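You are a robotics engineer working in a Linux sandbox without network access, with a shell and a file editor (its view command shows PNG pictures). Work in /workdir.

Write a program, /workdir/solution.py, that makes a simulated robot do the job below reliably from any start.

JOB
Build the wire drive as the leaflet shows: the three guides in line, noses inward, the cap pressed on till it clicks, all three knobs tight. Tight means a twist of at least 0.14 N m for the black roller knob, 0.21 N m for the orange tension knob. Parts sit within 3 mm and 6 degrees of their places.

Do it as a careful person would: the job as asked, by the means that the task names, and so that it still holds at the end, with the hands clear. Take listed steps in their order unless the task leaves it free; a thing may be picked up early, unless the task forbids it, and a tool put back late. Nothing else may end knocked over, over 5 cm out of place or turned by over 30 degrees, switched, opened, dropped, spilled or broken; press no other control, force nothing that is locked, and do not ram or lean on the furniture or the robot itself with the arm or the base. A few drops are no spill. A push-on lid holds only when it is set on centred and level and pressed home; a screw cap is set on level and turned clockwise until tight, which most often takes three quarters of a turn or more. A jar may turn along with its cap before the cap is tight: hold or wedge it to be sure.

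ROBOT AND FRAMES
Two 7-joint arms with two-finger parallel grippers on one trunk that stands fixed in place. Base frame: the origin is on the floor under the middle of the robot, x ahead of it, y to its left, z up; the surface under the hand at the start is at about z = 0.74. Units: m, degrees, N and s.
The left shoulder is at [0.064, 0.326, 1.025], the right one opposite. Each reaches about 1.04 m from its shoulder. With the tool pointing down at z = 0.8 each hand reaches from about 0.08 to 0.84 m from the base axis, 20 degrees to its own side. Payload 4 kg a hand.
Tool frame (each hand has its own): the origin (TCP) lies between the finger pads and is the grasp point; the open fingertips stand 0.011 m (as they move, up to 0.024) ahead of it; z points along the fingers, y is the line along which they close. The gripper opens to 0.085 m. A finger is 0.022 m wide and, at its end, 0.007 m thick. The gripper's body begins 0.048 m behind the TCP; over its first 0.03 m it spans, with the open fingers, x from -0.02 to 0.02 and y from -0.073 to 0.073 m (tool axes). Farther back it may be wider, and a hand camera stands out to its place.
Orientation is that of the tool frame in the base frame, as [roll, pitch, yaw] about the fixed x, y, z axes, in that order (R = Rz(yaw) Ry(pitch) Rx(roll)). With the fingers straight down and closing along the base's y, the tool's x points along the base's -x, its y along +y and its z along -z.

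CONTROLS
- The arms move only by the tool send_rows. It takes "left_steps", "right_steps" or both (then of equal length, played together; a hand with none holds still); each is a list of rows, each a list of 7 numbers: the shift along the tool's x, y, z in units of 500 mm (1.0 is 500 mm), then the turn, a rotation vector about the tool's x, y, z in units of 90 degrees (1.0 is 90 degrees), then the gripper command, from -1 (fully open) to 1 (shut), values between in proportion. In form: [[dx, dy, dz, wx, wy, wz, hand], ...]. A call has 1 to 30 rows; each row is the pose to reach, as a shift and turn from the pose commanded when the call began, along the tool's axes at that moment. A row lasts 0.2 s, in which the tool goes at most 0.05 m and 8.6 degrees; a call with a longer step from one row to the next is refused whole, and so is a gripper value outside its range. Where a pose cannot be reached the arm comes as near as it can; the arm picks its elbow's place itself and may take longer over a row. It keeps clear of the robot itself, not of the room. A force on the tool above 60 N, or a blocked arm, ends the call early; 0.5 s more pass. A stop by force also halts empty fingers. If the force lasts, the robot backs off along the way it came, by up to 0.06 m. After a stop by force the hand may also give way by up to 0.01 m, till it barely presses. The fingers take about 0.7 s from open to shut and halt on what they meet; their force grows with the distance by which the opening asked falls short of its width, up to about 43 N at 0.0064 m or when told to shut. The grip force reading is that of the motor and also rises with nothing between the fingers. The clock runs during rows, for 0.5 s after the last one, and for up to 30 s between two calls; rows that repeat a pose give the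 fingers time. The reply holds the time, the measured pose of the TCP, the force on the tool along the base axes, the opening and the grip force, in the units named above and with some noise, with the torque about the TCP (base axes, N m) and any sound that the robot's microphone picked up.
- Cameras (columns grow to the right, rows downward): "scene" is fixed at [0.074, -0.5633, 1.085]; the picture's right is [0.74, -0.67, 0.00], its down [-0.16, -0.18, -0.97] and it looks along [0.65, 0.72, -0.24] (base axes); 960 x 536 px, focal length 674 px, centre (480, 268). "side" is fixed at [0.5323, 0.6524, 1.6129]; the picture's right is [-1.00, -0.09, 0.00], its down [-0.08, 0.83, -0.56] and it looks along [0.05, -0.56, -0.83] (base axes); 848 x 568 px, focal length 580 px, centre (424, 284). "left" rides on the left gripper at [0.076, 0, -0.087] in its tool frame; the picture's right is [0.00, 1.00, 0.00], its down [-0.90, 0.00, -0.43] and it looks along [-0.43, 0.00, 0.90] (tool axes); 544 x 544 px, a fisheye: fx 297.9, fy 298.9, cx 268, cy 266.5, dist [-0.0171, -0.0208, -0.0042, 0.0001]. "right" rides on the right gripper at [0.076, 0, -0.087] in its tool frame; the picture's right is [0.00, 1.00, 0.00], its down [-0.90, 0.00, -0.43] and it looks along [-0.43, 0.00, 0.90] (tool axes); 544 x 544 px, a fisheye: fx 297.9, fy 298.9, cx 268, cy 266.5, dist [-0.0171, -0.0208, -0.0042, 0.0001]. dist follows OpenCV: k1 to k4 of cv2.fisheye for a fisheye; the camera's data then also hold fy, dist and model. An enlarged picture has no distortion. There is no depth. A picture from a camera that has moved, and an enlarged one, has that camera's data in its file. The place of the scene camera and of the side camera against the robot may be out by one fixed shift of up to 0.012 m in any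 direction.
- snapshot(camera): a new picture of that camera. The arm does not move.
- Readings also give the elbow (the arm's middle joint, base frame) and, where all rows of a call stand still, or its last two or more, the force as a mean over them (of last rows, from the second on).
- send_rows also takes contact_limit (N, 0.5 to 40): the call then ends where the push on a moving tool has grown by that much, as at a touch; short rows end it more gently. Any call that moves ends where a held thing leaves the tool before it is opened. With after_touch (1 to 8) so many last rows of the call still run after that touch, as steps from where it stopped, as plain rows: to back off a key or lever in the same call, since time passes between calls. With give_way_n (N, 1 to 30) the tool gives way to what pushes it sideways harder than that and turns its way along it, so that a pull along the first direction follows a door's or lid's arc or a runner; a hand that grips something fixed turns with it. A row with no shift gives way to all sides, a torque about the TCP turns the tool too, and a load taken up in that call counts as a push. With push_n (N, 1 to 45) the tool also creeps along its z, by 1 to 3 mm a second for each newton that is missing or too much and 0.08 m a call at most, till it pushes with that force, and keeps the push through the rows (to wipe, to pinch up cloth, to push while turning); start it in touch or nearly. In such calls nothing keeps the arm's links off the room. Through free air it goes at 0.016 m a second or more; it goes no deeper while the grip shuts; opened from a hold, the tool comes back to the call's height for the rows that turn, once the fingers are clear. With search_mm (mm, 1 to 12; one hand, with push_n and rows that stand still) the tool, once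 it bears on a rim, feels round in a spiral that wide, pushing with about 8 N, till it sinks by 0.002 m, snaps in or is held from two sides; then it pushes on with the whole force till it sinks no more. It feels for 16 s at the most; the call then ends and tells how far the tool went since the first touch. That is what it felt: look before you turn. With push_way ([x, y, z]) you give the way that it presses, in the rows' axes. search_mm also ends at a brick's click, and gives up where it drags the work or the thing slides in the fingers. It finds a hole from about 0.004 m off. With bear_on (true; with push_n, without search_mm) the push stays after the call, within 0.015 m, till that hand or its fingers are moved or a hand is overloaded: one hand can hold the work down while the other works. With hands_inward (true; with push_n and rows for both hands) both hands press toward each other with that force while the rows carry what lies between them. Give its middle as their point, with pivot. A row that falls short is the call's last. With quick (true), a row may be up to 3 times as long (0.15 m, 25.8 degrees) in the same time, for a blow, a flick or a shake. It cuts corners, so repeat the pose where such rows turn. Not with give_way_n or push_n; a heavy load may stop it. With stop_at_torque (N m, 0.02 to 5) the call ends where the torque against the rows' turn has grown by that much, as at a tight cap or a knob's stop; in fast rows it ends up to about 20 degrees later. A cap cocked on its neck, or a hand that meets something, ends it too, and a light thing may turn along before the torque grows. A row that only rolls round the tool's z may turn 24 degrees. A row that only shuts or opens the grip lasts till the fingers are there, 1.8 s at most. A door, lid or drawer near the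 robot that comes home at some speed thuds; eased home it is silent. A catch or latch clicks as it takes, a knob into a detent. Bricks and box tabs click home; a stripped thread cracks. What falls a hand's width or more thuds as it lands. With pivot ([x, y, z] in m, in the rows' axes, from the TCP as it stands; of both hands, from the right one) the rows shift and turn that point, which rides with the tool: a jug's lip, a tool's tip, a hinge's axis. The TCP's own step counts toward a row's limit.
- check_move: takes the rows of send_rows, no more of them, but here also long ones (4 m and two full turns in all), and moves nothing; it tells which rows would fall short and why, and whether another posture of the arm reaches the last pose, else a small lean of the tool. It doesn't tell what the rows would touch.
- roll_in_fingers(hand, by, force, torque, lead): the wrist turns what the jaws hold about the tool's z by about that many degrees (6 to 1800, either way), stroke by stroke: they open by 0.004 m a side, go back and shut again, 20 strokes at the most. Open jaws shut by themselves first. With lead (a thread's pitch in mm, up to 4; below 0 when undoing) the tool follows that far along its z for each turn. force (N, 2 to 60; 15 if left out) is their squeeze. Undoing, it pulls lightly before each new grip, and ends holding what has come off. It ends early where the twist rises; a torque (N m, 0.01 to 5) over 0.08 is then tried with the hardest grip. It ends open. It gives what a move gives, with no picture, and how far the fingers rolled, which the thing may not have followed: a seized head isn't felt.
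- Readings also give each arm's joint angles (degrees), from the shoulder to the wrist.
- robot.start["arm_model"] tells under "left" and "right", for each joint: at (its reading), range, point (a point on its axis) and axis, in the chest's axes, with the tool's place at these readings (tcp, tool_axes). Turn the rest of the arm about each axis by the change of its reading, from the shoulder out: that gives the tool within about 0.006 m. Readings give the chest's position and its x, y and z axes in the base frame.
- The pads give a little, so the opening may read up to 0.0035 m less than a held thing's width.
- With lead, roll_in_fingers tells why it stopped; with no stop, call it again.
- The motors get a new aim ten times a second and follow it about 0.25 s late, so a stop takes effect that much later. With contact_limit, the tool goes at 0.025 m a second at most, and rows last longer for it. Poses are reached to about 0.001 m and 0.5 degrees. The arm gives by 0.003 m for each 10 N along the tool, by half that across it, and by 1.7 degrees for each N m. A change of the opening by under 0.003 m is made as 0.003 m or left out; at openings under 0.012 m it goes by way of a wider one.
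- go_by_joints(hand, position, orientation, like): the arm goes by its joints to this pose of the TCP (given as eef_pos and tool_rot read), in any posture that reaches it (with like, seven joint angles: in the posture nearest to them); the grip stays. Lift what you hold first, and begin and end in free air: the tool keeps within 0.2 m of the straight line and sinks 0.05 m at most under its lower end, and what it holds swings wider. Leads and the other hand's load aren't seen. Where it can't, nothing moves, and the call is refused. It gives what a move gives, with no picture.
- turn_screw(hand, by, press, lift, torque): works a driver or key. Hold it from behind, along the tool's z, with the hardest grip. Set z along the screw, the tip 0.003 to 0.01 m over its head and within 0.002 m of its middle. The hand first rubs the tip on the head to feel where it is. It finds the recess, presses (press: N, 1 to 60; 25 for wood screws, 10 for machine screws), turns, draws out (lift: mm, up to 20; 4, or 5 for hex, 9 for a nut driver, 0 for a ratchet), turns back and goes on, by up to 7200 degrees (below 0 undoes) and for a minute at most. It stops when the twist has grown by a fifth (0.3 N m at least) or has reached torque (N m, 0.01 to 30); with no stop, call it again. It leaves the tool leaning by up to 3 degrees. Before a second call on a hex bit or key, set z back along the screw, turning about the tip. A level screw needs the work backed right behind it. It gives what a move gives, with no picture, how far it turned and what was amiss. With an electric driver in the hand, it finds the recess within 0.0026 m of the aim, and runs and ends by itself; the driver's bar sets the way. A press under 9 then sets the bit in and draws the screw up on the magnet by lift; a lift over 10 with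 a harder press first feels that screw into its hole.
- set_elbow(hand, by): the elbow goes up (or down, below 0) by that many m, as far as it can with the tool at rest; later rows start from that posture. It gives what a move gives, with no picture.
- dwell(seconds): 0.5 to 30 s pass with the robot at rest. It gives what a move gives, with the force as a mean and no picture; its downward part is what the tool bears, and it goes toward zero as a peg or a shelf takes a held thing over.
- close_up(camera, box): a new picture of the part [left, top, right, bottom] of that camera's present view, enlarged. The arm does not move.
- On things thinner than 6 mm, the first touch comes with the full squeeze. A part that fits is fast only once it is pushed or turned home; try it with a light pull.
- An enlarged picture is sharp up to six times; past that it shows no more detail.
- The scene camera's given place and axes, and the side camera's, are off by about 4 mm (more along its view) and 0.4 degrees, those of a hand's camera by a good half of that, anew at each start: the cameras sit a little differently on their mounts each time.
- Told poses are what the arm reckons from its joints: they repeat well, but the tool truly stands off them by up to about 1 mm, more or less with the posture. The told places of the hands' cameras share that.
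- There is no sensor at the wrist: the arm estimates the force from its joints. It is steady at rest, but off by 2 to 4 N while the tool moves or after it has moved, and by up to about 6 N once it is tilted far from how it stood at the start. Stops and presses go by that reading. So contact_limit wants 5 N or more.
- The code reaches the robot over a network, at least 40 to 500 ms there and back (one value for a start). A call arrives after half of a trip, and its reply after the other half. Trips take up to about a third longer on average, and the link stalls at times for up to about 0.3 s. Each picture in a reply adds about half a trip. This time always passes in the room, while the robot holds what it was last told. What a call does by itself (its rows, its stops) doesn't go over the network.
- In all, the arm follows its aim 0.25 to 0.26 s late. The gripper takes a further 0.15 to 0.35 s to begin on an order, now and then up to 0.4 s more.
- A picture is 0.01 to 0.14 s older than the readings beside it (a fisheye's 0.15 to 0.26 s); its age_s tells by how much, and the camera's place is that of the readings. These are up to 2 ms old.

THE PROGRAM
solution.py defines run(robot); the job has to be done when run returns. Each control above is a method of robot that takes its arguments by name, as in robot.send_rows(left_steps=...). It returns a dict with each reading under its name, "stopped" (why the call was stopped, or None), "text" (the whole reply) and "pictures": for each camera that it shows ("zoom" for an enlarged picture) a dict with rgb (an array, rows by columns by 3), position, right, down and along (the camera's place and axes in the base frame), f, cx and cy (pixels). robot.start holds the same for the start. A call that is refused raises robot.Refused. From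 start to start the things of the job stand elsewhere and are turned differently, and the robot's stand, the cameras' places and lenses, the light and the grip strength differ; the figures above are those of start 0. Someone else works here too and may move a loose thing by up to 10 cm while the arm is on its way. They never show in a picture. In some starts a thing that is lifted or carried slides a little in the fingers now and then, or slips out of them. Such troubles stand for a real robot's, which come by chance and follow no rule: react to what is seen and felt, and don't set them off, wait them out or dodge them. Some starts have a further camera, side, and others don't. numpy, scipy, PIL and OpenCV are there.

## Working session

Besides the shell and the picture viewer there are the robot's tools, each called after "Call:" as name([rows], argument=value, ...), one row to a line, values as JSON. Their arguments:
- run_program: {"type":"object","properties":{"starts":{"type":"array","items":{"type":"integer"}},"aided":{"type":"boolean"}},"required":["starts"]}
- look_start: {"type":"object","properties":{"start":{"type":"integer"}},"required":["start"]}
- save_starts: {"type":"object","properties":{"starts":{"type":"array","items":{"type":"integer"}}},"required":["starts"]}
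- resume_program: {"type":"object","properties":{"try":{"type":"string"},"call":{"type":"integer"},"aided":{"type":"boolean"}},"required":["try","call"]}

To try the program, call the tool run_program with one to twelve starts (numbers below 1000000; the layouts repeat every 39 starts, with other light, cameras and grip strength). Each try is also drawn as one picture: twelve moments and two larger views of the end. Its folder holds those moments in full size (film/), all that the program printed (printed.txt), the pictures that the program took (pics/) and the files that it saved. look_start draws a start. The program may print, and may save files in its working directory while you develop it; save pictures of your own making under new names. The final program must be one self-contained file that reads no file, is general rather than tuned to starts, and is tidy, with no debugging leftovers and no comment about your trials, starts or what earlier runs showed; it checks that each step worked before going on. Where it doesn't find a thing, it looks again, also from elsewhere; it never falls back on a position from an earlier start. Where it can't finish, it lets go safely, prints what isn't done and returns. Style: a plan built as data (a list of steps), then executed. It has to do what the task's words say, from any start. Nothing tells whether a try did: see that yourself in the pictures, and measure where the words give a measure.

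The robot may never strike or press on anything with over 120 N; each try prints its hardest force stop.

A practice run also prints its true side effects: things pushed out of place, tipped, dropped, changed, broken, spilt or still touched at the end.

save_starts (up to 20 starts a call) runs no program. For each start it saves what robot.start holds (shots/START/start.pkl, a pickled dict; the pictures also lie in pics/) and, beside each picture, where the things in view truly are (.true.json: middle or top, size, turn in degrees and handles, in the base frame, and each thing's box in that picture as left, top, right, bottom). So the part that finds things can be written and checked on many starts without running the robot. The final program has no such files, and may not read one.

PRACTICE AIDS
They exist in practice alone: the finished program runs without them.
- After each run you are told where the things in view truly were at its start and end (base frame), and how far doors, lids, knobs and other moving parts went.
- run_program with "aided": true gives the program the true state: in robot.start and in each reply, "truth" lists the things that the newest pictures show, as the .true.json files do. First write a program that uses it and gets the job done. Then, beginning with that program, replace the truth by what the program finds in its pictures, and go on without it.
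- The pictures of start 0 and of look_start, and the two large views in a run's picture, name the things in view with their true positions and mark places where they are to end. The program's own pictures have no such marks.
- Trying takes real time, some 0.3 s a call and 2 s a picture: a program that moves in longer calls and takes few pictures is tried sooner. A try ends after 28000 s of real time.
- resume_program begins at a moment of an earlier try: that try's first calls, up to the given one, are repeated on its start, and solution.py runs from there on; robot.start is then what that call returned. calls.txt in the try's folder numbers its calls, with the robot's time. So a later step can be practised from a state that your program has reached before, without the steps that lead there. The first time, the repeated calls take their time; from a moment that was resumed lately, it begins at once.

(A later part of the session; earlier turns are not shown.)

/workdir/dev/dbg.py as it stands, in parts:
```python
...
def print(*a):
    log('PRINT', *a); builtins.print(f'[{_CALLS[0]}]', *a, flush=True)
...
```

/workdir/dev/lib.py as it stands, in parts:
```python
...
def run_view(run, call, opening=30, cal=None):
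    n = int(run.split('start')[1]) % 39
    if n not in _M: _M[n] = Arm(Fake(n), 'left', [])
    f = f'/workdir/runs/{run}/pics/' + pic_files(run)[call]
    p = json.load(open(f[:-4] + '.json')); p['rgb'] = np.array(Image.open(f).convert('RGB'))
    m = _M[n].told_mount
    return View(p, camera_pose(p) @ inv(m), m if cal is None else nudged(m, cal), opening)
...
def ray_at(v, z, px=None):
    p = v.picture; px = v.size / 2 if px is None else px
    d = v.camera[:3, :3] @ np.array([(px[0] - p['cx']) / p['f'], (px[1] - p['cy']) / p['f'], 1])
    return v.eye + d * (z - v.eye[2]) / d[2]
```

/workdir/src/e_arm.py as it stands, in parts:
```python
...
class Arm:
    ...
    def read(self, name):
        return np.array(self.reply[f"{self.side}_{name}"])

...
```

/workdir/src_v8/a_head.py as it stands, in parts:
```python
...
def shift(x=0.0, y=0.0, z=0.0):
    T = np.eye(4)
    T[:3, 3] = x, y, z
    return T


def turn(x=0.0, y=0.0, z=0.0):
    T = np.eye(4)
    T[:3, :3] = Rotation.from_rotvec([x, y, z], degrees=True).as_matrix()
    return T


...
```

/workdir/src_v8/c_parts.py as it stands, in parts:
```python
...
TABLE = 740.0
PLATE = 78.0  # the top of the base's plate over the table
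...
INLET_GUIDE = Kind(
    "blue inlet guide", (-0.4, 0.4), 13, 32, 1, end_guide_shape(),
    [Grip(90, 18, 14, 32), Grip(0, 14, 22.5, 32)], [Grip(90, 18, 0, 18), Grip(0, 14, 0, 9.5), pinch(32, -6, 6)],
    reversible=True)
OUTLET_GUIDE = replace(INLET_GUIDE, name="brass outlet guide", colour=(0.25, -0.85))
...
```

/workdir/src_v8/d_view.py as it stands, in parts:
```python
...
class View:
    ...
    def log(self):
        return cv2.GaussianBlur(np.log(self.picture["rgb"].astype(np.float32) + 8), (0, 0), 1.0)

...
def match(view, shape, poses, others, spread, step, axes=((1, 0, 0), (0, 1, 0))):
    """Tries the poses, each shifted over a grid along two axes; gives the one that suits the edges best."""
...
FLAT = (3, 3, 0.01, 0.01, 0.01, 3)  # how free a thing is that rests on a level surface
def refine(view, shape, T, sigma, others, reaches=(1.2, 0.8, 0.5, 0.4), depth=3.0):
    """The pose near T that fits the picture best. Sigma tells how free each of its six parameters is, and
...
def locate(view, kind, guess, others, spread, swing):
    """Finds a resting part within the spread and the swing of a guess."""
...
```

```bash
cd /workdir && cat src/e_arm.py && cat dev/lib.py dev/dbg.py dev/ed.py dev/judge.py
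```

```text
# ---------------------------------------------------------------- the arms

DOWN = np.diag([-1.0, 1.0, -1.0, 1.0])  # fingers down, the camera on the robot's side
OPEN = 85.0
HIGH = 1000.0  # the TCP while the table is looked over


class Trouble(Exception):
    """Something did not go as it should; the step may be tried again."""


class Hopeless(Exception):
    """The job cannot be finished."""


def fingertip(opening):
    """How far the fingertips stand ahead of the TCP; they swing on links."""
    return np.sqrt(57.5 ** 2 - (opening / 2 - 5.7) ** 2) - 33.3


def hand_shape(opening):
    h, e = opening / 2, fingertip(opening)
    hand = Shape().solid(-17, 17, -45, 45, -100, -48)
    for x, y0, y1, z0, z1 in [(11, h, h + 7.5, e - 38, e), (7.5, h + 7.5, h + 13.6, e - 38, e - 4),
                              (19.5, h + 4, h + 19, e - 58, e - 39), (13.5, h + 19, h + 32, e - 58, e - 40),
                              (19.5, 8, max(68, h + 33), -100, e - 58)]:
        hand.solid(-x, x, y0, y1, z0, z1).solid(-x, x, -y1, -y0, z0, z1)
    return hand


@lru_cache
def hand_points(opening):
    """Points on the hand's outside, with its wrist and camera and the room that it needs to back off."""
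    bulky = [(-40, 40, -40, 40, -180, -95), (58, 100, -16, 16, -163, -78), (-58, -30, -16, 16, -165, -76),
             (-19.5, 19.5, -68, 68, -145, -100), (-45, 45, -45, 45, -360, -180)]
    points = []
    for box in hand_shape(opening).boxes + bulky:
        pitch = 3.8 if box[5] > 0 else 9 if box[5] > -50 else 14
        ticks = [np.linspace(a, b, 2 + int((b - a) / pitch)) for a, b in zip(box[0::2], box[1::2])]
        grid = np.array(list(product(*ticks)))
        on_faces = np.isclose(grid, box[0::2]) | np.isclose(grid, box[1::2])
        points.append(grid[(on_faces.sum(1) > 1) | np.isclose(grid[:, 2], box[5])])
    return np.vstack(points)


def slant(tool):
    return 180 - lean(tool)


def hand_yaw(tool):
    return np.degrees(np.arctan2(-tool[0, 1], tool[1, 1]))


def camera_pose(picture):
    T = shift(*np.multiply(picture["position"], 1000))
    T[:3, :3] = Rotation.from_matrix(np.c_[picture["right"], picture["down"], picture["along"]]).as_matrix()
    return T


class Arm:
    def __init__(self, robot, side, sounds):
        self.robot, self.side, self.sounds, self.reply, self.command = robot, side, sounds, robot.start, -1.0
        model = robot.start["arm_model"][side]
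        joints = (np.array(model["point"]) + robot.start["chest position"]) * 1000
        self.shoulder = np.r_[joints[0, :2], joints[1, 2]]
        self.links = norm(joints[3] - joints[1]), norm(joints[5] - joints[3])
        self.hand_length = norm(self.tool[:3, 3] - joints[5])
        self.senses = np.sign(model["axis"][0][2]), -np.sign(np.dot(model["axis"][6], self.tool[:3, 2]))
        self.lens = robot.start["pictures"][side]
        self.mount = self.told_mount = inv(self.tool) @ camera_pose(self.lens)
        self.hindered = False

    def call(self, control, **arguments):
        """Runs one of the robot's controls; tells why it stopped early, if it did."""
        try:
            self.reply = getattr(self.robot, control)(**arguments)
        except self.robot.Refused as refusal:
            raise Trouble(f"{control} was refused: {refusal}") from refusal
        self.sounds.append(str(self.reply.get("heard", "")))
        return self.reply["stopped"]

    def read(self, name):
        return np.array(self.reply[f"{self.side}_{name}"])

    @property
    def tool(self):
        T = shift(*self.read("eef_pos") * 1000)
        T[:3, :3] = Rotation.from_euler("xyz", self.read("tool_rot"), degrees=True).as_matrix()
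        return T

    @property
    def opening(self):
        return float(self.read("gripper_width")) * 1000

    @property
    def down(self):
        """Straight down, in the tool's axes."""
        return (-self.tool[2, :3]).tolist()

    def to_wrist(self, tool):
        return tool[:3, 3] - self.hand_length * tool[:3, 2] - self.shoulder

    def spare_reach(self, tool):
        return sum(self.links) - norm(self.to_wrist(tool))

    def azimuth(self, tool):
        d = self.to_wrist(tool)
        return np.degrees(np.arctan2(d[1], d[0]))

    def posture(self, tool):
        """The joint angles for that pose with the elbow up. The last is 0 with the camera away from the shoulder."""
        d, (a, b) = self.to_wrist(tool), self.links
        elbow = np.arccos(np.clip((d @ d - a * a - b * b) / (2 * a * b), -1, 1))
        rise = np.arctan2(norm(d[:2]), d[2]) - np.arctan2(b * np.sin(elbow), a + b * np.cos(elbow))
        M = turn(y=-np.degrees(rise + elbow)) @ turn(z=-self.azimuth(tool)) @ tool
        wrist = np.arctan2(M[1, 2], M[0, 2]), np.arccos(np.clip(M[2, 2], -1, 1)), np.arctan2(M[2, 1], M[2, 0])
        return np.r_[self.azimuth(tool), np.degrees([rise, 0, elbow, *wrist])]

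    def wrist_roll(self, tool):
        return self.posture(tool)[6]

    @property
    def roll(self):
        """The wrist's roll now, which may be past half a turn."""
        joint = self.senses[1] * self.read("joint angles")[6]
        return joint + wrap(self.wrist_roll(self.tool) - joint)

    def swung(self, tool):
        """How far the hand is turned from that pose about the upright, the way that the wrist has gone."""
        rolled = self.roll - self.wrist_roll(tool)
        return rolled + wrap(hand_yaw(self.tool) - hand_yaw(tool) - rolled)

    def upright(self, point, roll):
        """The pose at that point with the fingers down and the wrist at that roll."""
        return shift(*point) @ turn(z=self.azimuth(shift(*point) @ DOWN) + roll - 180) @ DOWN

    def drawn_in(self, tool, spare=8.0):
        """The pose, if need be shifted level toward the shoulder till it is in reach."""
        d = self.to_wrist(tool)
        radius = np.sqrt((sum(self.links) - spare) ** 2 - d[2] ** 2)
        return shift(*d[:2] * min(0.0, radius / norm(d[:2]) - 1)) @ tool

    def peering(self, tool):
        """The pose for a look, drawn in; from well short of its place it leans outward to see that."""
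        near = self.drawn_in(tool, 15)
        short = gap(near, tool)[:3]
        return nudged(near, np.r_[0, 0, 0, np.cross(unit(short), (0, 0, 1)) * np.clip(norm(short) / 4 - 5, 0, 30)])

    def follow(self, poses, **options):
        """Runs through the poses, one to a row; tells why it stopped early, if it did."""
        for first in range(0, len(poses), 30):
            here, rows = inv(self.tool), []
            if first:
                here = inv(poses[first - 1])
            for T in poses[first:first + 30]:
                step = here @ T
                rows.append([*map(float, step[:3, 3] / 500), *map(float, rotvec(step) / 90), self.command])
            if self.call("send_rows", **{f"{self.side}_steps": rows}, **options):
                return self.reply["stopped"]
        return None

    def line(self, goal, pace=20.0, start=None):
        start = self.tool if start is None else start
        d = gap(start, goal)
        n = int(max(norm(d[:3]) / pace, norm(d[3:]) / 7.5)) + 1
        return [nudged(start, d * k / n) for k in range(1, n + 1)]

    def move(self, goal, pace=20.0, **options):
        return self.follow(self.line(goal, pace), **options)

    def glide(self, poses):
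        """Follows a way on which nothing should stop the hand."""
        if self.follow(poses):
            raise Trouble(f"the {self.side} hand was {self.reply['stopped']}")

    def rise(self, by):
        if by > 0:
            self.glide(self.line(self.drawn_in(shift(z=by) @ self.tool, 3), 10))

    def settle(self, goal, within=0.25):
        """Moves to a near pose in free air, and corrects what the joints' friction leaves."""
        for slack in (0, 0, 0.1, 0.2, 0.4, 0.7, 1.1, 1.5):
            self.glide(self.line(goal))
            error = gap(self.tool, goal)
            if max(norm(error[:2]) - within, abs(error[2]) - 0.7, norm(error[3:]) - 0.4) < slack:
                return
        self.fall_short()

    def fall_short(self):
        self.hindered = True
        raise Trouble(f"the {self.side} hand does not get to its pose")

    def travel(self, goal, height):
        """Up till the TCP is at that height, across with the wrist rolling the way that it can, and down."""
        q = self.read("joint angles")
        if self.hindered or self.command < 1 and (q[1] < -10 or abs(q[2]) > 45 or abs(q[4]) > 70):
            self.straighten()
        start = self.tool
        height = max(height, goal[2, 3])
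        a, b = (self.drawn_in(shift(z=max(0.0, height - T[2, 3])) @ T) for T in (start, goal))
        swing = self.wrist_roll(b) + self.azimuth(b) - self.roll - self.azimuth(a)
        rest = gap(a, nudged(b, [0, 0, 0, 0, 0, -swing]))
        n = int(max(norm(rest[:3]) / 35, (abs(swing) + norm(rest[3:])) / 7)) + 2
        shares = np.arange(1, n + 1) / n
        across = [nudged(nudged(a, rest * s), [0, 0, 0, 0, 0, swing * s]) for s in shares]
        for poses in ([self.line(a, 25)] if a[2, 3] > start[2, 3] + 1 else []) + [across]:
            for first in range(0, len(poses), 22):
                stops = [self.tool] + [self.drawn_in(T, 4) for T in poses[first:first + 22]]
                self.glide([T for here, there in zip(stops, stops[1:]) for T in self.line(there, 45, here)])
        if norm(gap(self.tool, b)[:3]) > 15:
            self.fall_short()
        self.settle(goal, 1.5)

    def straighten(self):
        """Takes the posture with the elbow up, in which no joint but the last is near its end."""
        self.hindered = False
        self.rise(HIGH - self.tool[2, 3])
        tool = self.drawn_in(self.upright([*self.tool[:2, 3], HIGH], np.clip(self.roll, -120, 120)), 15)
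        like = self.posture(tool) * (self.senses[0], 1, 1, 1, 1, 1, self.senses[1])
        if self.tool[2, 3] > HIGH - 90:
            self.call("go_by_joints", hand=self.side, position=(tool[:3, 3] / 1000).tolist(), like=like.tolist(),
                      orientation=Rotation.from_matrix(tool[:3, :3]).as_euler("xyz", degrees=True).tolist())

    def fingers(self, opening, wait=True):
        """Opens to that width, now or with the next move; 0 grips with the full force."""
        self.command = float(np.clip(1 - 2 * opening / OPEN, -1, 1))
        if wait:
            self.follow([self.tool] * 3)

    def view(self, picture):
        tool = camera_pose(picture) @ inv(self.told_mount)
        tool[:3, 3] = self.tool[:3, 3]
        return View(picture, tool, self.mount, max(self.opening, 0))

    def snapshot(self):
        return self.view(self.robot.snapshot(camera=self.side)["pictures"][self.side])

    def look(self, points):
        """An enlarged picture that takes in the points."""
        pixels = to_pixels(self.lens, apply(inv(self.tool @ self.mount), points))
        size = self.lens["rgb"].shape[0]
        half = np.clip(np.ptp(pixels, axis=0).max() / 2, size / 12, 0.33 * size)
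        middle = (pixels.min(0) + pixels.max(0)) / 2 - size / 2
        middle *= min(1.0, (0.58 * size - 1.25 * half) / (norm(middle) + 1e-9))
        middle = np.clip(middle + size / 2, half + 2, size - half - 2)
        box = [int(v) for v in (*(middle - half), *(middle + half))]
        return self.view(self.robot.close_up(camera=self.side, box=box)["pictures"]["zoom"])


import glob, pickle, sys, time, json
exec(''.join(open(f).read() for f in sorted(glob.glob('/workdir/src/*.py'))))
np.set_printoptions(precision=2, suppress=True, linewidth=200)
class Fake:
    def __init__(s, n): s.start = pickle.load(open(f'/workdir/shots/{n}/start.pkl', 'rb'))
TRUTH = pickle.load(open('/workdir/truth0.pkl', 'rb'))
def true_pose(t):
    c = np.array(t['centre']) * 1000; R = turn(z=t['yaw'])
    if 'base' in t['name']: return shift(c[0], c[1], 818) @ R @ shift(y=-2.4)
    off = {'blue inlet guide': (-9.6, 0), 'brass outlet guide': (-9.6, 0), 'red pressure bridge': (0, -16.5)}.get(t['name'], (0, 0))
    return shift(c[0], c[1], 740) @ R @ shift(*off)
def tile(ims, n, path, size=None):
    if size: ims = [cv2.resize(i, (size, size), interpolation=cv2.INTER_AREA) for i in ims]
    ims = list(ims)
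    while len(ims) % n: ims.append(ims[0] * 0)
    cv2.imwrite(path, np.vstack([np.hstack(ims[i:i + n]) for i in range(0, len(ims), n)])[..., ::-1])
import os, re
from PIL import Image
def pic_files(run):
    calls = [l.split() for l in open(f'/workdir/runs/{run}/calls.txt')]
    nums = [int(c[0]) for c in calls if c[3] in ('snapshot', 'close_up')]
    files = sorted((f for f in os.listdir(f'/workdir/runs/{run}/pics') if f.endswith('.png') and not f.startswith('000')), key=lambda f: int(f.split('_')[0]))
    return dict(zip(nums, files))
_M = {}
def run_view(run, call, opening=30, cal=None):
    n = int(run.split('start')[1]) % 39
    if n not in _M: _M[n] = Arm(Fake(n), 'left', [])
    f = f'/workdir/runs/{run}/pics/' + pic_files(run)[call]
    p = json.load(open(f[:-4] + '.json')); p['rgb'] = np.array(Image.open(f).convert('RGB'))
    m = _M[n].told_mount
    return View(p, camera_pose(p) @ inv(m), m if cal is None else nudged(m, cal), opening)
def overlay(v, items, gamma=0.7):
    im = np.ascontiguousarray((255 * (v.picture['rgb'] / 255.) ** gamma).astype(np.uint8))
    for shape, T, others in items:
        for u in v.edges(shape, T, others)[1]:
            cv2.circle(im, tuple(np.round(u * 16).astype(int)), 16, (255, 0, 255), -1, cv2.LINE_AA, 4)
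    return im
def ray_at(v, z, px=None):
    p = v.picture; px = v.size / 2 if px is None else px
    d = v.camera[:3, :3] @ np.array([(px[0] - p['cx']) / p['f'], (px[1] - p['cy']) / p['f'], 1])
    return v.eye + d * (z - v.eye[2]) / d[2]


# ---- development hooks
import pickle, time, json, os, builtins
np.set_printoptions(precision=2, suppress=True, linewidth=200)
_N = [0]; _CALLS = [0]; _T = [0]; _TRUTH = [None]; _LINES = []; _JOB = [None]; _VIEWS = []
def log(*a):
    _LINES.append(f'[{_CALLS[0]} {_T[0]:.0f}s] ' + ' '.join(str(round(x, 2) if isinstance(x, float) else x) for x in a))
def print(*a):
    log('PRINT', *a); builtins.print(f'[{_CALLS[0]}]', *a, flush=True)
def _draw(v, items, tag):
    im = np.ascontiguousarray((255 * (v.picture['rgb'] / 255.) ** 0.7).astype(np.uint8))
    for shape, T, others in items:
        for u in v.edges(shape, T, others)[1]:
            cv2.circle(im, tuple(np.round(u * 16).astype(int)), 12, (255, 0, 255), -1, cv2.LINE_AA, 4)
    name = f"v{_CALLS[0]:04d}_{tag}"
    cv2.imwrite(name + '.jpg', im[..., ::-1], [cv2.IMWRITE_JPEG_QUALITY, 80])
    return name
import sys
def _who(n=2):
    return sys._getframe(n).f_code.co_name
_locate = locate
_ID = []
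def locate(view, kind, guess, others, spread, swing):
    r = _locate(view, kind, guess, others, spread, swing)
    who = _who()
    if who == 'identify':
        _ID.append((view, kind, r, others))
    else:
        log(' ', who, kind.name, float(r[1]), r[2], gap(guess, r[0]), 'depth', float(_X[0][6]), _draw(view, [(kind.shape, r[0], others)], who))
    return r
_locate_base = locate_base
def locate_base(view, guess, others, spread, swing):
    r = _locate_base(view, guess, others, spread, swing)
    log('  base', _who(), float(r[1]), gap(guess, r[0]), _draw(view, [(BASE, r[0], others)], 'base') if r[1] < 0.55 or not swing else '')
    return r
_adjust = adjust
_X = [None]
def adjust(*a):
    _X[0] = _adjust(*a); return _X[0]
_refine = refine
def refine(view, shape, T, sigma, others, *a, **k):
    r = _refine(view, shape, T, sigma, others, *a, **k)
    if _who(3) == 'check_hold':
        job = _JOB[0]
        log('  hold-fit', gap(inv(job.load.held), inv(view.tool) @ r.pose), 'depth', float(_X[0][6]), float(r.score), job.load.arm.opening, _draw(view, [(shape, r.pose, others)], 'hold'), _true_in_hand(view))
    return r
def _true_in_hand(view):
    job = _JOB[0]
    for t in _TRUTH[0] or []:
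        if t['name'] == job.load.kind.name and norm(np.array(t['centre']) * 1000 - view.tool[:3, 3]) < 45:
            return 'true', apply(inv(view.tool), np.array(t['centre']) * 1000), t['tilt']
    return ''
def _wrap(cls, name, after=None, before=None):
    f = getattr(cls, name)
    def g(self, *a, **k):
        if before: before(self, *a, **k)
        r = f(self, *a, **k)
        if after: after(self, r, *a, **k)
        return r
    g.__name__ = name
    setattr(cls, name, g)
def _ident(self, r, arm, blob):
    best = sorted(_ID, key=lambda x: -x[2][2] * (x[2][1] - 0.3))
    new = len(self.parts) > _N[0]
    log('  identify', blob.point[:2], blob.area, blob.colour, 'NEW ' + self.parts[-1].kind.name if new else 'none', [(x[1].name[-12:], round(float(x[2][1]), 2), x[2][2]) for x in best[:2]],
        _draw(best[0][0], [(best[0][1].shape, best[0][2][0], best[0][3])], 'id') if best and not new else '')
    _ID.clear()
_wrap(Job, 'identify', _ident, lambda self, *a: _N.__setitem__(0, len(self.parts)))
_wrap(Job, 'scan', lambda self, r, *a: log('SCAN', a, len(self.parts), self.complete()))
_wrap(Job, 'calibrate', lambda self, r, arm: log('CAL', arm.side, gap(arm.told_mount, arm.mount)))
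_wrap(Job, 'take', lambda self, r, p, rt: log('  gripped', rt.arm.opening, rt.arm.read('finger_force'), gap(rt.hold.tool, self.load.held), _true_in_hand(rt.arm)) if False else log('  gripped', rt.arm.opening, rt.arm.read('finger_force'), gap(rt.hold.tool, self.load.held), _true_in_hand(type('V', (), dict(tool=rt.arm.tool)))),
      lambda self, p, rt: log('TAKE', p.kind.name, p.pose[:2, 3], float(rt.cost), rt.arm.side, rt.hold.tilt, rt.hold.grip, 'rolls', float(rt.arm.wrist_roll(rt.take)), float(rt.arm.wrist_roll(rt.put))))
_wrap(Job, 'set_down', before=lambda self, t: log('SET DOWN', t[:3, 3]))
_wrap(Job, 'reach_for', lambda self, r, *a: log('REACH', a[0].kind.name, r[0].arm.side, r[0].hold.tilt, float(r[0].cost)))
_wrap(Job, 'stroke', lambda self, r, *a: log('  stroke', float(a[3]), float(a[4]), (r or '')[:20]))
_wrap(Job, 'sight_knob', lambda self, r, arm, place: log('  knob', gap(self.base @ place.seat, r)))
_wrap(Job, 'holds_fast', lambda self, r, *a: log('  holds_fast', r))
_wrap(Job, 'leeway', lambda self, r, *a: log('  leeway', r))
_wrap(Job, 'free_hand', before=lambda self: log('FREE HAND', self.active.tool[:3, 3], self.active.opening, self.load and self.load.kind.name))
_KNOWN = {}
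def _true_of(kind):
    job = _JOB[0]
    placed = [apply(T, s.middle) for s, T in job.bodies() if s is kind.shape]
    seen = [(when, [int(v) for v in c], t) for (n, _), (c, t, when) in _KNOWN.items() if n == kind.name and all(norm(c - p) > 14 for p in placed)]
    return sorted(seen)[-1:]
_find_fallen = find_fallen
def find_fallen(views, kind, middle, others, hints):
    t = time.process_time()
    r = _find_fallen(views, kind, middle, others, hints)
    if r.score > 0:
        ims = []
        for v in views:
            im = np.ascontiguousarray((255 * (v.picture['rgb'] / 255.) ** 0.7).astype(np.uint8))
            for u in v.edges(kind.plain, r.pose, others)[1]:
                cv2.circle(im, tuple(np.round(u * 16).astype(int)), 12, (255, 0, 255), -1, cv2.LINE_AA, 4)
            ims.append(cv2.resize(im, (480, 480)))
        name = f"f{_CALLS[0]:04d}_{int(middle[0])}_{int(middle[1])}"
        cv2.imwrite(name + '.jpg', np.hstack(ims)[..., ::-1], [cv2.IMWRITE_JPEG_QUALITY, 80])
        log('  fallen?', kind.name, middle, float(r.score), 'lean', float(lean(r.pose)), apply(r.pose, kind.centre), name, round(time.process_time() - t), 's')
    return r
def _examined(self, r, kind, middles, hints):
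    log('EXAMINED', kind.name, len(middles), float(r.score), 'lean', float(lean(r.pose)), apply(r.pose, kind.centre), 'TRUE', _true_of(kind))
    pickle.dump(dict(kind=kind.name, middles=middles, hints=hints, views=_CIRC, true=_true_of(kind),
                     base=self.base, seated=[PLACES.index(p) for p in self.seated], parts=[(p.kind.name, p.pose) for p in self.parts]), open(f'ex_{_CALLS[0]:04d}.pkl', 'wb'))
_CIRC = []
_circle = Job.circle
def _circ(self, *a):
    _CIRC.clear()
    for vs in _circle(self, *a):
        _CIRC.append([(v.picture, v.tool, self.active.mount) for v in vs]); yield vs
Job.circle = _circ
_wrap(Job, 'examine', _examined)
_wrap(Job, 'hunt', lambda self, r, kind: log('HUNTED', kind.name, float(lean(r)), apply(r, kind.centre), 'TRUE', _true_of(kind)), lambda self, kind: log('HUNT', kind.name, self.doubts))
_wrap(Job, 'rescue_route', lambda self, r, kind, pose, play, skew: log('RESCUE', kind.name, play, float(r.cost), *((r.arm.side, r.hold.grip, r.hold.tilt, 'slants', float(slant(r.take)), float(slant(r.put)), r.arm.posture(r.take), r.arm.posture(r.put), 'to lean', float(lean(r.put @ inv(r.hold.tool)))) if r.arm else ())))
_wrap(Job, 'grasp', lambda self, r, arm, hold, *a: log('  grasped', arm.opening, hold.grip.width))
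_wrap(Job, 'gather', lambda self, r: None)
def _moved(self, r, goal, pace=20.0, **k):
    if k: log('  move', k, gap(goal, self.tool), self.read('contact_force'), (r or '')[:60])
_wrap(Arm, 'move', _moved)
def _called(self, r, control, **k):
    h = self.reply.get('heard')
    if h or control != 'send_rows' or 'push_n' in k or (r and 'contact_limit' not in k):
        log('  call', control, 'heard', h, r, {a: b for a, b in self.reply.items() if a in ('fingers rolled', 'strokes')}, self.tool[:3, 3], self.read('joint angles'), self.reply['text'][-200:] if 'search_mm' in k else self.read('contact_force'))
_wrap(Arm, 'call', _called)
_wrap(Job, '__init__', lambda self, *a: _JOB.__setitem__(0, self))
_LOST = ['', 0]
class _Spy:
    def __init__(s, r): s.r = r; s.start = r.start; s.Refused = r.Refused
    def __getattr__(s, n):
        f = getattr(s.r, n)
        def g(**k):
            out = f(**k); _CALLS[0] += 1; _T[0] = out.get('time_s', _T[0])
            if 'truth' in out:
                _TRUTH[0] = out.pop('truth')
                for t in _TRUTH[0]:
                    c = np.array(t.get('centre', (0, 0, 0))) * 1000
                    for key in [key for key, v in _KNOWN.items() if key[0] == t['name'] and norm(v[0] - c) < 8]: del _KNOWN[key]
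                    _KNOWN[t['name'], tuple(c)] = c, t.get('tilt'), _CALLS[0]
            if 'left the tool' in str(out.get('stopped')) and _JOB[0].load:
                _LOST[:] = [_JOB[0].load.kind.name, 2]; log('LOST', _LOST[0], _JOB[0].load.arm.tool[:3, 3], len(k.get('left_steps') or k.get('right_steps') or []), 'base', _JOB[0].base[:2, 3])
            if n == 'snapshot' and _LOST[1] > 0:
                _LOST[1] -= 1
                log('FELL', [(t['name'], np.array(t['centre']) * 1000, t['tilt']) for t in _TRUTH[0] or [] if t['name'] == _LOST[0]])
            return out
        return g
_run = run
def run(robot):
    t = time.time()
    try:
        _run(_Spy(robot))
    finally:
        builtins.print('real', round(time.time() - t), 'cpu', round(time.process_time()), 'MB', __import__('resource').getrusage(0).ru_maxrss // 1024)
        open('log.txt', 'w').write('\n'.join(_LINES) + '\n')
def edit(p, *pairs):
    p='/workdir/src/'+p; s=open(p).read()
    for a,b in pairs:
        assert s.count(a)==1, (p, a, s.count(a))
        s=s.replace(a,b)
    open(p,'w').write(s)
def between(p, a, b, new):
    p='/workdir/src/'+p; s=open(p).read()
    i=s.index(a); j=s.index(b, i) if b else len(s)
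    open(p,'w').write(s[:i]+new+s[j:])
"""Prints the notable log lines of a run."""
import sys,glob,re
for d in sorted(glob.glob(f'/workdir/runs/{sys.argv[1]}_start*'), key=lambda d:int(d.split('start')[1])):
    L=open(d+'/log.txt').read().split('\n')
    print('==',d.split('_')[-1], L[-2][:60])
    for l in L:
        if re.search(sys.argv[2] if len(sys.argv)>2 else 'PRINT|LOST|RESCUE',l) and 'is built' not in l: print('  ',l[:170])
```

```bash
cd /workdir && cat src/b_shape.py src/d_wstray.py src/f_bench.py; ls runs | tail -40 | tr '\n' ' '
```

```text
# ---------------------------------------------------------------- models


class Shape:
    """A thing's edges (point and tangent) and its solids (upright cylinders and boxes), in its own frame."""

    def __init__(self, spacing=1.2):
        self.spacing = spacing
        self.curves, self.cones, self.cylinders, self.boxes, self.stars, self.ribs = [], [], [], [], [], []

    def _line(self, a, b):
        a, b = np.array(a, float), np.array(b, float)
        n = max(1, int(norm(b - a) / self.spacing))
        along = (np.arange(n)[:, None] + 1.0) / (n + 1)
        return np.c_[a + (b - a) * along, np.tile(unit(b - a), (n, 1))]

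    def _circle(self, r, z, x=0.0, y=0.0, lobes=0, depth=0.0):
        n = max(16, int(2 * np.pi * r / self.spacing))
        n = lobes * max(4, n // lobes) if lobes else n
        a = np.arange(n) * 2 * np.pi / n
        r, dr = r - depth * (1 - np.cos(lobes * a)) / 2, -depth * lobes * np.sin(lobes * a) / 2
        c, s = np.cos(a), np.sin(a)
        return np.c_[x + r * c, y + r * s, np.full(n, z), unit(np.c_[dr * c - r * s, dr * s + r * c, np.zeros(n)])]

    def ring(self, r, z, x=0.0, y=0.0):
        self.curves.append(self._circle(r, z, x, y))
        return self

    def bore(self, r, z1, x=0.0, y=0.0):
        return self.ring(r, 0, x, y).ring(r, z1, x, y)

    def outline(self, corners, z):
        for a, b in zip(corners, corners[1:] + corners[:1]):
            self.curves.append(self._line((*a, z), (*b, z)))
        return self

    def rectangle(self, x0, x1, y0, y1, z):
        return self.outline([(x0, y0), (x1, y0), (x1, y1), (x0, y1)], z)

    def lathe(self, profile, x=0.0, y=0.0):
        """A turned part; the profile lists (radius, height) from the bottom up."""
        for r, z in profile:
            self.ring(r, z, x, y)
        for (r0, z0), (r1, z1) in zip(profile, profile[1:]):
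            if z1 > z0:
                self.cylinders.append((x, y, min(r0, r1), z0, z1))
            if z1 > z0 + 2:
                self.cones.append(((x, y, z0), (x, y, z1), r0, r1))
        return self

    def star(self, r, z0, z1, lobes, depth):
        """A gear or a lobed grip."""
        self.curves.append(self._circle(r, z1, lobes=lobes, depth=depth))
        self.cylinders.append((0, 0, r - depth / 2, z0, z1))
        self.stars.append((self.curves[-1], r - depth / 2, z0, z1))
        for x, y in (r * turn(z=360 * k / lobes)[:2, 0] for k in range(lobes)):
            self.ribs.append(self._line((x, y, z0 + 1), (x, y, z1 - 1))[::2])
        return self

    def smoothed(self):
        """A copy with the teeth or lobes evened out."""
        plain = deepcopy(self)
        while plain.stars:
            curve, r, z0, z1 = plain.stars.pop()
            plain.curves = [other for other in plain.curves if other is not curve]
            plain.lathe([(r, z0), (r, z1)])
        return plain

    def block(self, x0, x1, y0, y1, z0, z1):
        self.rectangle(x0, x1, y0, y1, z0).rectangle(x0, x1, y0, y1, z1)
        self.curves += [self._line((x, y, z0), (x, y, z1)) for x, y in product((x0, x1), (y0, y1))]
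        return self.solid(x0, x1, y0, y1, z0, z1)

    def solid(self, *bounds):
        self.boxes.append(bounds)
        return self

    def rod(self, profile, z):
        """A round bar along x at height z; the profile lists (radius, x)."""
        for (r0, x0), (r1, x1) in zip(profile, profile[1:]):
            self.cones.append(((x0, 0, z), (x1, 0, z), r0, r1))
            r = 0.7 * min(r0, r1)
            self.solid(min(x0, x1), max(x0, x1), -r, r, z - r, z + r)
        end = self._circle(profile[-1][0], 0)
        self.curves.append(end[:, [2, 0, 1, 5, 3, 4]] + [profile[-1][1], 0, z, 0, 0, 0])
        return self

    @property
    def points(self):
        return np.vstack(self.curves)[:, :3]

    @property
    def middle(self):
        return self.points.mean(0)

    def edges(self, eye):
        """The edges and the outlines that may show from the eye."""
        found = self.curves + [rib for rib in self.ribs if unit(rib[0, :2]) @ unit(eye)[:2] > 0.72]
        for curve, _, z0, z1 in self.stars if unit(eye)[2] < 0.5 else []:
            found.append(curve + (0, 0, z0 - z1, 0, 0, 0))
            outermost = curve[np.argsort(curve[:, :2] @ (eye[1], -eye[0]))[[0, -1]], :2]
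            found += [self._line((x, y, z0), (x, y, z1)) for x, y in outermost]
        for a, b, ra, rb in self.cones:
            a, b = np.array(a, float), np.array(b, float)
            axis = unit(b - a)
            to_eye = eye - a - axis * ((eye - a) @ axis)
            s = min(ra / (norm(to_eye) + 1e-9), 1.0)
            for side in (-1, 1):
                out = side * np.sqrt(1 - s * s) * np.cross(axis, unit(to_eye)) + s * unit(to_eye)
                found.append(self._line(a + ra * out, b + rb * out))
        return np.vstack(found)

    def hides(self, points, eye, skin=0.15):
        """Which points lie behind this thing's solids, seen from the eye."""
        d = eye - points
        d[abs(d) < 1e-9] = 1e-9
        hidden = np.zeros(len(points), bool)
        for x, y, r, z0, z1 in self.cylinders:
            q = points[:, :2] - (x, y)
            a, b = (d[:, :2] ** 2).sum(1), (q * d[:, :2]).sum(1)
            root = np.sqrt(np.maximum(b * b - a * ((q ** 2).sum(1) - (r - skin) ** 2), 0))
            t0, t1 = np.sort([(z0 + skin - points[:, 2]) / d[:, 2], (z1 - skin - points[:, 2]) / d[:, 2]], axis=0)
            hidden |= np.maximum(np.maximum((-b - root) / a, t0), 0) < np.minimum(np.minimum((root - b) / a, t1), 1)
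        for box in self.boxes:
            t0, t1 = np.sort([(np.add(box[0::2], skin) - points) / d, (np.add(box[1::2], -skin) - points) / d], axis=0)
            hidden |= np.maximum(t0.max(1), 0) < np.minimum(t1.min(1), 1)
        return hidden

    def distance(self, points):
        """How far each point is from the solids (below 0 inside)."""
        best = np.full(len(points), np.inf)
        outs = [np.c_[norm(points[:, :2] - (x, y)) - r, np.maximum(z0 - points[:, 2], points[:, 2] - z1)]
                for x, y, r, z0, z1 in self.cylinders]
        outs += [np.maximum(box[0::2] - points, points - box[1::2]) for box in self.boxes]
        for out in outs:
            best = np.minimum(best, norm(np.maximum(out, 0)) + np.minimum(out.max(1), 0))
        return best


def distances(points, bodies):
    """How far each point is from the nearest of the bodies; a body is a shape and its pose."""
    return np.min([np.full(len(points), np.inf)] + [shape.distance(apply(inv(T), points)) for shape, T in bodies], 0)


# ---------------------------------------------------------------- finding a fallen part

Sighting = namedtuple("Sighting", "score pose")
TILE = 27.0  # half the side of the cubes that are searched
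OVER_PLATE = list(product((-72, -24, 24, 72), (-46, 2, 50), (30,)))


def ranked(sightings):
    return sorted(sightings, key=lambda sighting: -sighting.score)


def lattice(low, high, step):
    return np.array(list(product(*(np.arange(a, b + 0.1, step) for a, b in zip(low, high)))))


def attitudes(kind, tilt):
    """The ways in which a part can lie at that tilt, with its centre at the origin."""
    n = max(1, round(24 * np.sin(np.radians(tilt))))
    return [turn(z=360 * k / n) @ turn(y=tilt) @ turn(z=spin) @ shift(*-kind.centre)
            for k, spin in product(range(n), range(0, 360, 15) if kind.folds == 1 else (0,))]


def sides(kind):
    """For each flat side of a part that is not round, the ways in which it can lie on that."""
    return [[turn(z=a) @ turn(y=90) @ turn(z=spin) @ shift(*-kind.centre) for a in range(0, 360, 5)]
            for spin in range(0, 360, 90) if kind.folds == 1]


def coloured(views, kind, points):
    """Which points have the part's colour in all views but one."""
    votes = 0
    for view in views:
        log = view.sample(cv2.GaussianBlur(view.log, (0, 0), 3), view.project(points)[None])[0]
        votes += norm(log[:, [0, 2]] - log[:, [1]] - kind.colour) < 0.45
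    return votes >= len(views) - 1


def sweep(views, shape, turns, spots, step):
    """Tries each of the turns at all of the spots, in all views at once; gives each turn's best sighting, ranked."""
    middle, maps, found = spots.mean(0), [], []
    for view in views:
        pace = 0.6 * step * view.scale(middle)
        cells = np.round((view.project(spots) - view.project(middle)) / pace) @ (1, 1j)
        cells, index = np.unique(cells * pace, return_inverse=True)
        maps.append((view, view.field(1.2 * pace), np.float32([cells.real, cells.imag]).T[:, None], index))
    for T in turns:
        sunk = spots[:, 2] + apply(T, shape.points)[:, 2].min() < TABLE - step - 1
        scores = -10.0 * sunk
        for view, field, cells, index in maps:
            _, pixels, normals = view.edges(shape, shift(*middle) @ T, [], cut=False)
            every = slice(None, None, 1 + len(pixels) // 100)
            values = view.sample(field, np.float32(pixels[every]) + cells).reshape(len(cells), -1)
            scores += (values @ np.float32(doubled(normals[every])).ravel())[index] / len(pixels[every])
        found.append(Sighting(scores.max() / len(views), shift(*spots[scores.argmax()]) @ T))
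    return ranked(found)


def narrowed(views, kind, T):
    """A finer sweep round a rough pose."""
    centre = apply(T, kind.centre)
    leans = product((-9, -3, 3, 9), (-9, -3, 3, 9), (-6, 0, 6) if kind.folds == 1 else (0,))
    turns = [shift(*-centre) @ T @ shift(*kind.centre) @ turn(*a) @ shift(*-kind.centre) for a in leans]
    return sweep(views, kind.plain, turns, lattice(centre - 4, centre + 4, 1), 1)[0].pose


def fitted_to(views, shape, T, others, reaches):
    pivot = shift(*shape.middle)

    def model(x, i):
        return views[i].camera, nudged(T @ pivot, x) @ inv(pivot)

    sights = [(view, shape, others) for view in views]
    return model(adjust(sights, model, np.zeros(6), (3, 3, 3, 8, 8, 8), reaches), 0)[1]


def rated(views, kind, T, others):
    scores, counts = np.array([view.agreement(kind.shape, T, others, 0.4) for view in views]).T
    score = scores @ counts / (counts.sum() + 60)
    if kind is CENTRE_GUIDE:  # little else tells its ends apart
        score += 0.5 * np.mean([brassiness(view, T, NOZZLES) for view in views]) - 0.15
    return Sighting(score, T)


def can_rest(kind, T, others):
    """Whether the part in that pose is borne by the table or by other things, and is inside none of them."""
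    skin = apply(T, kind.plain.points)
    core, height = 0.8 * skin + 0.2 * apply(T, kind.centre), skin[:, 2].min() - TABLE
    built = [(shape, pose) for shape, pose in others if pose[2, 3] > TABLE + 1]
    return (height > -5 and min(height, distances(skin, others).min()) < 8 and distances(skin, built).min() > -3.3
            and np.mean(distances(core, others) < 0) < 0.5)


def polished(views, kind, T, others):
    """The sighting near T that fits all views best, let down on the table if it is close to that."""
    T = fitted_to(views, kind.plain, T, others, (1.6, 1.2, 1))
    if kind.folds > 1:
        spins = np.arange(0, 360 / kind.folds, 30 / kind.radius)
        T = ranked(rated(views, kind, T @ turn(z=a), others) for a in spins)[0].pose
    T = fitted_to(views, kind.shape, T, others, (1, 1, 0.7, 0.7, 0.5))
    height = apply(T, kind.plain.points)[:, 2].min() - TABLE
    score = rated(views, kind, T, others).score if can_rest(kind, T, others) else 0.0
    return Sighting(score, shift(z=-height) @ T if height < 5 else T)


def find_fallen(views, kind, middle, others, hints):
    """The best sighting of a part that lies in any attitude in the tile with that middle; hints are likely poses."""
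    step = min(max(kind.radius, kind.height / 2) / 6, 4)
    spots = lattice(middle - TILE, middle + TILE, step)
    spots = spots[(distances(spots, [body for body in others if body[0] is not BASE]) > 1) & (spots[:, 2] > TABLE + 3)]
    if len(spots) == 0 or coloured(views, kind, spots).sum() * step ** 3 < 1500:
        return Sighting(0.0, shift(*middle))
    rough = [T for tilt in range(0, (90 if kind.reversible else 180) + 1, 15)
             for _, T in sweep(views, kind.plain, attitudes(kind, tilt), spots, step)[:3 if tilt == 90 else 1]]
    rough += [T for turns in sides(kind) for _, T in sweep(views, kind.plain, turns, spots, step)[:2]]
    found = ranked(polished(views, kind, narrowed(views, kind, T), others) for T in rough)
    hints = [T for T in hints if abs(T[:2, 3] - middle[:2]).max() < TILE]
    hints += [narrowed(views, kind, found[0].pose @ shift(z=z) @ turn(y=180)) for z in (9, kind.height)]
    return ranked(found + [polished(views, kind, T, others) for T in hints])[0]


# ---------------------------------------------------------------- the bench from above

CELL = 2.0
GRID = np.stack(np.meshgrid(np.arange(150, 1150, CELL), np.arange(-700, 900, CELL), indexing="ij"), -1)
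LABEL = shift(-45, -56)  # the middle of the base's yellow label, which is 50 long

Blob = namedtuple("Blob", "point area colour")


def disc(diameter):
    n = int(diameter / CELL) | 1
    return cv2.getStructuringElement(cv2.MORPH_ELLIPSE, (n, n))


def patches(mask):
    count, labels = cv2.connectedComponents(np.uint8(mask))
    return (labels == i for i in range(1, count))


class Overview:
    """A fisheye picture laid out on the grid: which cells it shows, and how far they differ from the bare table."""

    def __init__(self, view):
        self.view, self.level = view, TABLE + 10
        self.colour, self.seen = self.laid_out(self.level)
        red = self.colour[..., 0]
        usual = np.median(self.colour[self.seen & (red <= np.percentile(red[self.seen], 40))], axis=0)
        self.contrast = norm(self.colour - usual) - 0.03
        for _ in range(2):
            bare = np.float32(self.bare)
            sums = cv2.GaussianBlur(self.colour * bare[..., None], (0, 0), 12) + 0.02 * usual
            self.contrast = norm(self.colour - sums / (cv2.GaussianBlur(bare, (0, 0), 12)[..., None] + 0.02))

    @property
    def bare(self):
        return self.seen & (self.contrast < 0.1)

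    def laid_out(self, z):
        view, points = self.view, np.dstack([GRID, np.full(GRID.shape[:2], z)])
        seen = norm(GRID - view.eye[:2]) < view.eye[2] - z
        seen[seen] = unit(points[seen] - view.eye) @ view.camera[:3, 2] > 0.68
        seen[seen] = ~view.hand[0].hides(apply(inv(view.tool), points[seen]), apply(inv(view.tool), view.eye), -2)
        pixels = np.zeros(GRID.shape)
        pixels[seen] = view.project(points[seen])
        log = np.log(view.sample(cv2.GaussianBlur(np.float32(view.picture["rgb"]), (0, 0), 0.9), pixels) + 2)
        return log[..., [0, 2]] - log[..., [1]], seen

    def base_guesses(self):
        """The poses in which the base may stand, going by what looks like its label."""
        colour, seen = self.laid_out(TABLE + PLATE)
        yellow = np.uint8(seen & (colour[..., 1] < -0.65) & (colour[..., 0] < 0.5))
        for patch in patches(cv2.morphologyEx(yellow, cv2.MORPH_CLOSE, disc(6))):
            middle, sides, angle = cv2.minAreaRect(np.float32(GRID[patch]))
            if 40 < max(sides) < 58 and 5 < min(sides) < 20:
                for way in (0, 180):
                    yield shift(*middle, TABLE + PLATE) @ turn(z=angle + way + 90 * np.argmax(sides)) @ inv(LABEL)

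    def blobs(self, known):
        """The small things that stand out from the table beside the known bodies, the clearest first."""
        seen, eye = self.seen.copy(), self.view.eye
        rays = np.dstack([GRID, np.full(GRID.shape[:2], self.level)]) - eye
        on_table = eye + rays * (eye[2] - TABLE) / (eye[2] - self.level)
        for shape, T in known:
            seen[seen] = ~shape.hides(apply(inv(T), on_table[seen]), apply(inv(T), eye), -5)
        for least in (0.17, 0.1):
            marked = np.uint8(~seen | (self.contrast > least))
            small = marked & ~cv2.morphologyEx(marked, cv2.MORPH_OPEN, disc(70)) & seen
            for patch in patches(cv2.morphologyEx(small, cv2.MORPH_OPEN, disc(6))):
                if patch.sum() * CELL ** 2 > 120:
                    yield Blob(np.r_[GRID[patch].mean(0), self.level], patch.sum() * CELL ** 2,
                               np.median(self.colour[patch], axis=0))

    def empty_at(self, point, radius):
        return self.bare[norm(GRID - point[:2]) < radius].mean() > 0.93


class Bench:
    """Where the table has been seen bare; all else may be in the hands' way."""

    def __init__(self):
        self.bare = np.zeros(GRID.shape[:2], bool)
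        self.vacant = self.bare.copy()
        self.room = np.zeros(GRID.shape[:2], np.float32)

    def note(self, overview, base):
        self.bare |= overview.bare
        self.vacant |= overview.bare
        free = self.bare if base is None else self.bare | (norm(GRID - base[:2, 3]) < 150)
        taken = cv2.morphologyEx(np.uint8(~free), cv2.MORPH_OPEN, disc(50))
        inside, outside = (cv2.distanceTransform(mask, cv2.DIST_L2, 5) for mask in (taken, 1 - taken))
        self.room = (outside - inside) * CELL

    def claim(self, spot):
        """Keeps a spot from being chosen again till it is seen bare anew."""
        self.vacant &= norm(GRID - spot[:2, 3]) > 70

    def distance(self, points):
        """About how far the points are from the clutter, which is taken to narrow with height."""
        i, j = np.clip((points[:, :2] - GRID[0, 0]) / CELL, 0, np.array(self.room.shape) - 1).astype(int).T
        return self.room[i, j] + 0.25 * (points[:, 2] - TABLE)


027_start162 027_start163 027_start165 027_start169 027_start170 027_start171 027_start174 028_start163 029_start196 029_start198 029_start199 029_start202 029_start205 029_start209 029_start211 029_start214 030_start234 030_start236 030_start237 030_start238 030_start240 030_start241 030_start243 030_start245 030_start247 030_start249 030_start251 030_start253 031_start234 031_start273 031_start274 031_start278 031_start281 031_start283 031_start285 031_start286 031_start287 031_start289 031_start290 031_start291 
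```

```bash
cd /workdir && grep -n "guide" runs/031_start287/log.txt | grep -v "centre" | cut -c1-220 | head -30; grep -h "knob \[\|holds_fast\|stroke" runs/031_start234/log.txt | tail -25
```

```text
6:[9 16s]   identify [437.82 122.48] 488.0 [ 0.17 -0.79] NEW yellow shaft cap [('ow shaft cap', 0.9, 116), ('outlet guide', 0.35, 187)] 
14:[19 45s]   identify [667.91 -51.52] 3532.0 [ 0.82 -0.07] NEW red pressure bridge [('ssure bridge', 0.88, 540), ('outlet guide', 0.4, 176)] 
26:[41 95s]   identify [ 592.7  -240.62] 1332.0 [ 0.64 -0.31] NEW orange tension knob [('tension knob', 0.92, 116), ('outlet guide', 0.38, 182)] 
233:[491 1217s] TAKE blue inlet guide [ 478.73 -181.41] 0.51 left 0 Grip(heading=90, width=18, low=14, high=32, x=0.0, y=0.0, axial=False) rolls 11.52 107.18
234:[494 1223s]   take blue inlet guide 0.84 150 [ 1.68  0.19  0.    0.    0.   -1.42] depth -0.72 v0494_take
237:[503 1236s]   take blue inlet guide 0.76 143 [ 0.14 -0.42 -0.   -0.   -0.    0.4 ] depth 3.26 v0503_take
245:[518 1261s]   check_seat blue inlet guide 0.78 123 [-0.04  0.1   0.   -0.   -0.   -0.21] depth -0.65 v0518_check_seat
246:[518 1261s] TAKE brass outlet guide [ 453.53 -334.17] 1.39 right 0 Grip(heading=90, width=18, low=14, high=32, x=0.0, y=0.0, axial=False) rolls -119.86 -125.19
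247:[524 1275s]   take brass outlet guide 0.69 150 [ 4.56 -3.4  -0.    0.    0.   -1.84] depth 0.03 v0524_take
250:[529 1283s]   take brass outlet guide 0.7 141 [ 0.34  0.4  -0.    0.    0.   -0.38] depth 3.41 v0529_take
258:[545 1310s]   check_seat brass outlet guide 0.71 123 [-0.13 -0.11  0.    0.   -0.   -0.6 ] depth -1.51 v0545_check_seat
[474 1002s]   call roll_in_fingers heard None the twist at the wrist rose to the torque asked for {'fingers rolled': 271.0, 'strokes': 4} [641.3 -41.  877.4] [ 28.3  55.3   4.7  48.8  -3.4  76.3 -43.7] [-0.9  2.  -3.2]
[476 1003s]   knob [-0.71 -0.43 -1.03  0.    0.    1.5 ]
[480 1010s]   stroke -133.5 -167.25 stopped in row 4 (ri
[481 1010s]   knob [-0.74 -0.43 -0.96  0.    0.   -0.59]
[481 1010s]   holds_fast True
[653 1226s] TAKE orange tension knob [ 524.02 -237.05] 16.18 right 10 Grip(heading=18, width=28.5, low=18, high=34, x=0.0, y=0.0, axial=False) rolls -111.21 -12.96
[694 1289s]   stroke 80.0 -55.0 
[698 1305s]   stroke 80.0 -55.0 
[702 1321s]   stroke 80.0 -55.0 
[706 1337s]   stroke 80.0 -55.0 
[710 1352s]   stroke 80.0 -55.0 
[714 1368s]   stroke 80.0 -55.0 
[718 1384s]   stroke 80.0 -55.0 
[722 1399s]   stroke 80.0 -55.0 
[726 1414s]   stroke 80.0 -55.0 
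[730 1430s]   stroke 80.0 -55.0 
[734 1447s]   stroke 80.0 -55.0 
[738 1463s]   stroke 80.0 -55.0 
[742 1478s]   stroke 80.0 -55.0 
[746 1494s]   stroke 80.0 -55.0 
[750 1510s]   stroke 80.0 -55.0 
[751 1510s]   knob [ 0.68  0.09  2.04  0.    0.   -9.66]
[755 1518s]   stroke -9.66 -36.66 stopped in row 4 (ri
[756 1518s]   knob [  1.09   0.19   2.34  -0.     0.   -11.54]
[756 1518s]   holds_fast True
```

```bash
cd /workdir && cat > dev/flip.py <<'EOF'
exec(open('/workdir/dev/lib.py').read())
rows=[]; ims=[]
for d in sorted(glob.glob('/workdir/runs/03[01]_start*')):
    run=os.path.basename(d)
    L=open(d+'/log.txt').read().split('\n')
    nt=0
    for l in L:
        if 'TAKE' in l: nt=0
        m=re.match(r'\[(\d+) \d+s\]\s+(take|check_seat) (blue inlet guide|brass outlet guide) ([\d.]+)',l)
        if not m: continue
        call=int(m[1]); kind=INLET_GUIDE if 'blue' in m[3] else OUTLET_GUIDE
        if m[2]=='take': nt+=1
        op=23 if m[2]=='check_seat' else (32 if nt==1 else 18)
        v=run_view(run,call,op)
        z=TABLE+PLATE if m[2]=='check_seat' else TABLE
        p=ray_at(v,z+16)
        others=[]
        fit=locate(v,kind,shift(p[0],p[1],z)@shift(*-kind.shape.middle*(1,1,0)),others,10,180)
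        f2=refine(v,kind.shape,fit.pose@turn(z=180),FLAT,others)
        print(run,call,m[2],m[3][:5],m[4],'| %.2f %d | flipped %.2f %d | %.2f'%(fit.score,fit.count,f2.score,f2.count,fit.score-f2.score),flush=True)
EOF
OMP_NUM_THREADS=1 timeout 560 python3 dev/flip.py > /tmp/flip.txt; wc -l /tmp/flip.txt; awk '{print $NF, $0}' /tmp/flip.txt | sort -n | head -20; grep 287 /tmp/flip.txt
```

```text
151 /tmp/flip.txt
-0.12 031_start290 488 take blue  0.8 | 0.68 123 | flipped 0.80 160 | -0.12
-0.07 030_start236 510 check_seat blue  0.81 | 0.34 175 | flipped 0.41 162 | -0.07
-0.07 030_start238 551 take brass 0.74 | 0.06 111 | flipped 0.13 123 | -0.07
-0.04 030_start249 679 take blue  0.83 | 0.77 98 | flipped 0.81 136 | -0.04
-0.01 030_start237 603 take blue  0.81 | 0.65 135 | flipped 0.66 135 | -0.01
0.00 031_start281 534 take brass 0.0 | 0.00 147 | flipped 0.00 111 | 0.00
0.01 030_start236 523 take brass 0.86 | 0.11 70 | flipped 0.10 87 | 0.01
0.03 030_start243 553 take blue  0.9 | 0.86 122 | flipped 0.83 125 | 0.03
0.03 031_start291 562 take blue  0.81 | 0.39 138 | flipped 0.36 131 | 0.03
0.04 031_start289 519 take blue  0.89 | 0.90 130 | flipped 0.86 126 | 0.04
0.05 030_start247 705 take blue  0.74 | 0.12 68 | flipped 0.06 82 | 0.05
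0.05 030_start249 752 take brass 0.94 | 0.92 126 | flipped 0.87 126 | 0.05
0.06 030_start251 461 take blue  0.84 | 0.71 195 | flipped 0.65 194 | 0.06
0.07 030_start251 467 take blue  0.85 | 0.81 173 | flipped 0.74 173 | 0.07
0.07 030_start253 512 take brass 0.86 | 0.60 142 | flipped 0.52 154 | 0.07
0.08 030_start247 732 take brass 0.82 | 0.77 161 | flipped 0.70 141 | 0.08
0.08 031_start286 652 take blue  0.79 | -0.00 96 | flipped -0.08 117 | 0.08
0.09 031_start278 503 take blue  0.81 | 0.39 150 | flipped 0.30 134 | 0.09
0.10 030_start243 587 take brass 0.85 | 0.73 156 | flipped 0.63 141 | 0.10
0.10 031_start274 538 take blue  0.75 | 0.63 133 | flipped 0.53 123 | 0.10
031_start287 494 take blue  0.84 | 0.84 150 | flipped 0.61 162 | 0.24
031_start287 503 take blue  0.76 | 0.77 113 | flipped 0.58 117 | 0.19
031_start287 518 check_seat blue  0.78 | 0.66 151 | flipped 0.43 163 | 0.23
031_start287 524 take brass 0.69 | 0.88 177 | flipped 0.72 181 | 0.16
031_start287 529 take brass 0.7 | 0.84 113 | flipped 0.61 100 | 0.23
031_start287 545 check_seat brass 0.71 | 0.73 162 | flipped 0.52 151 | 0.21
```

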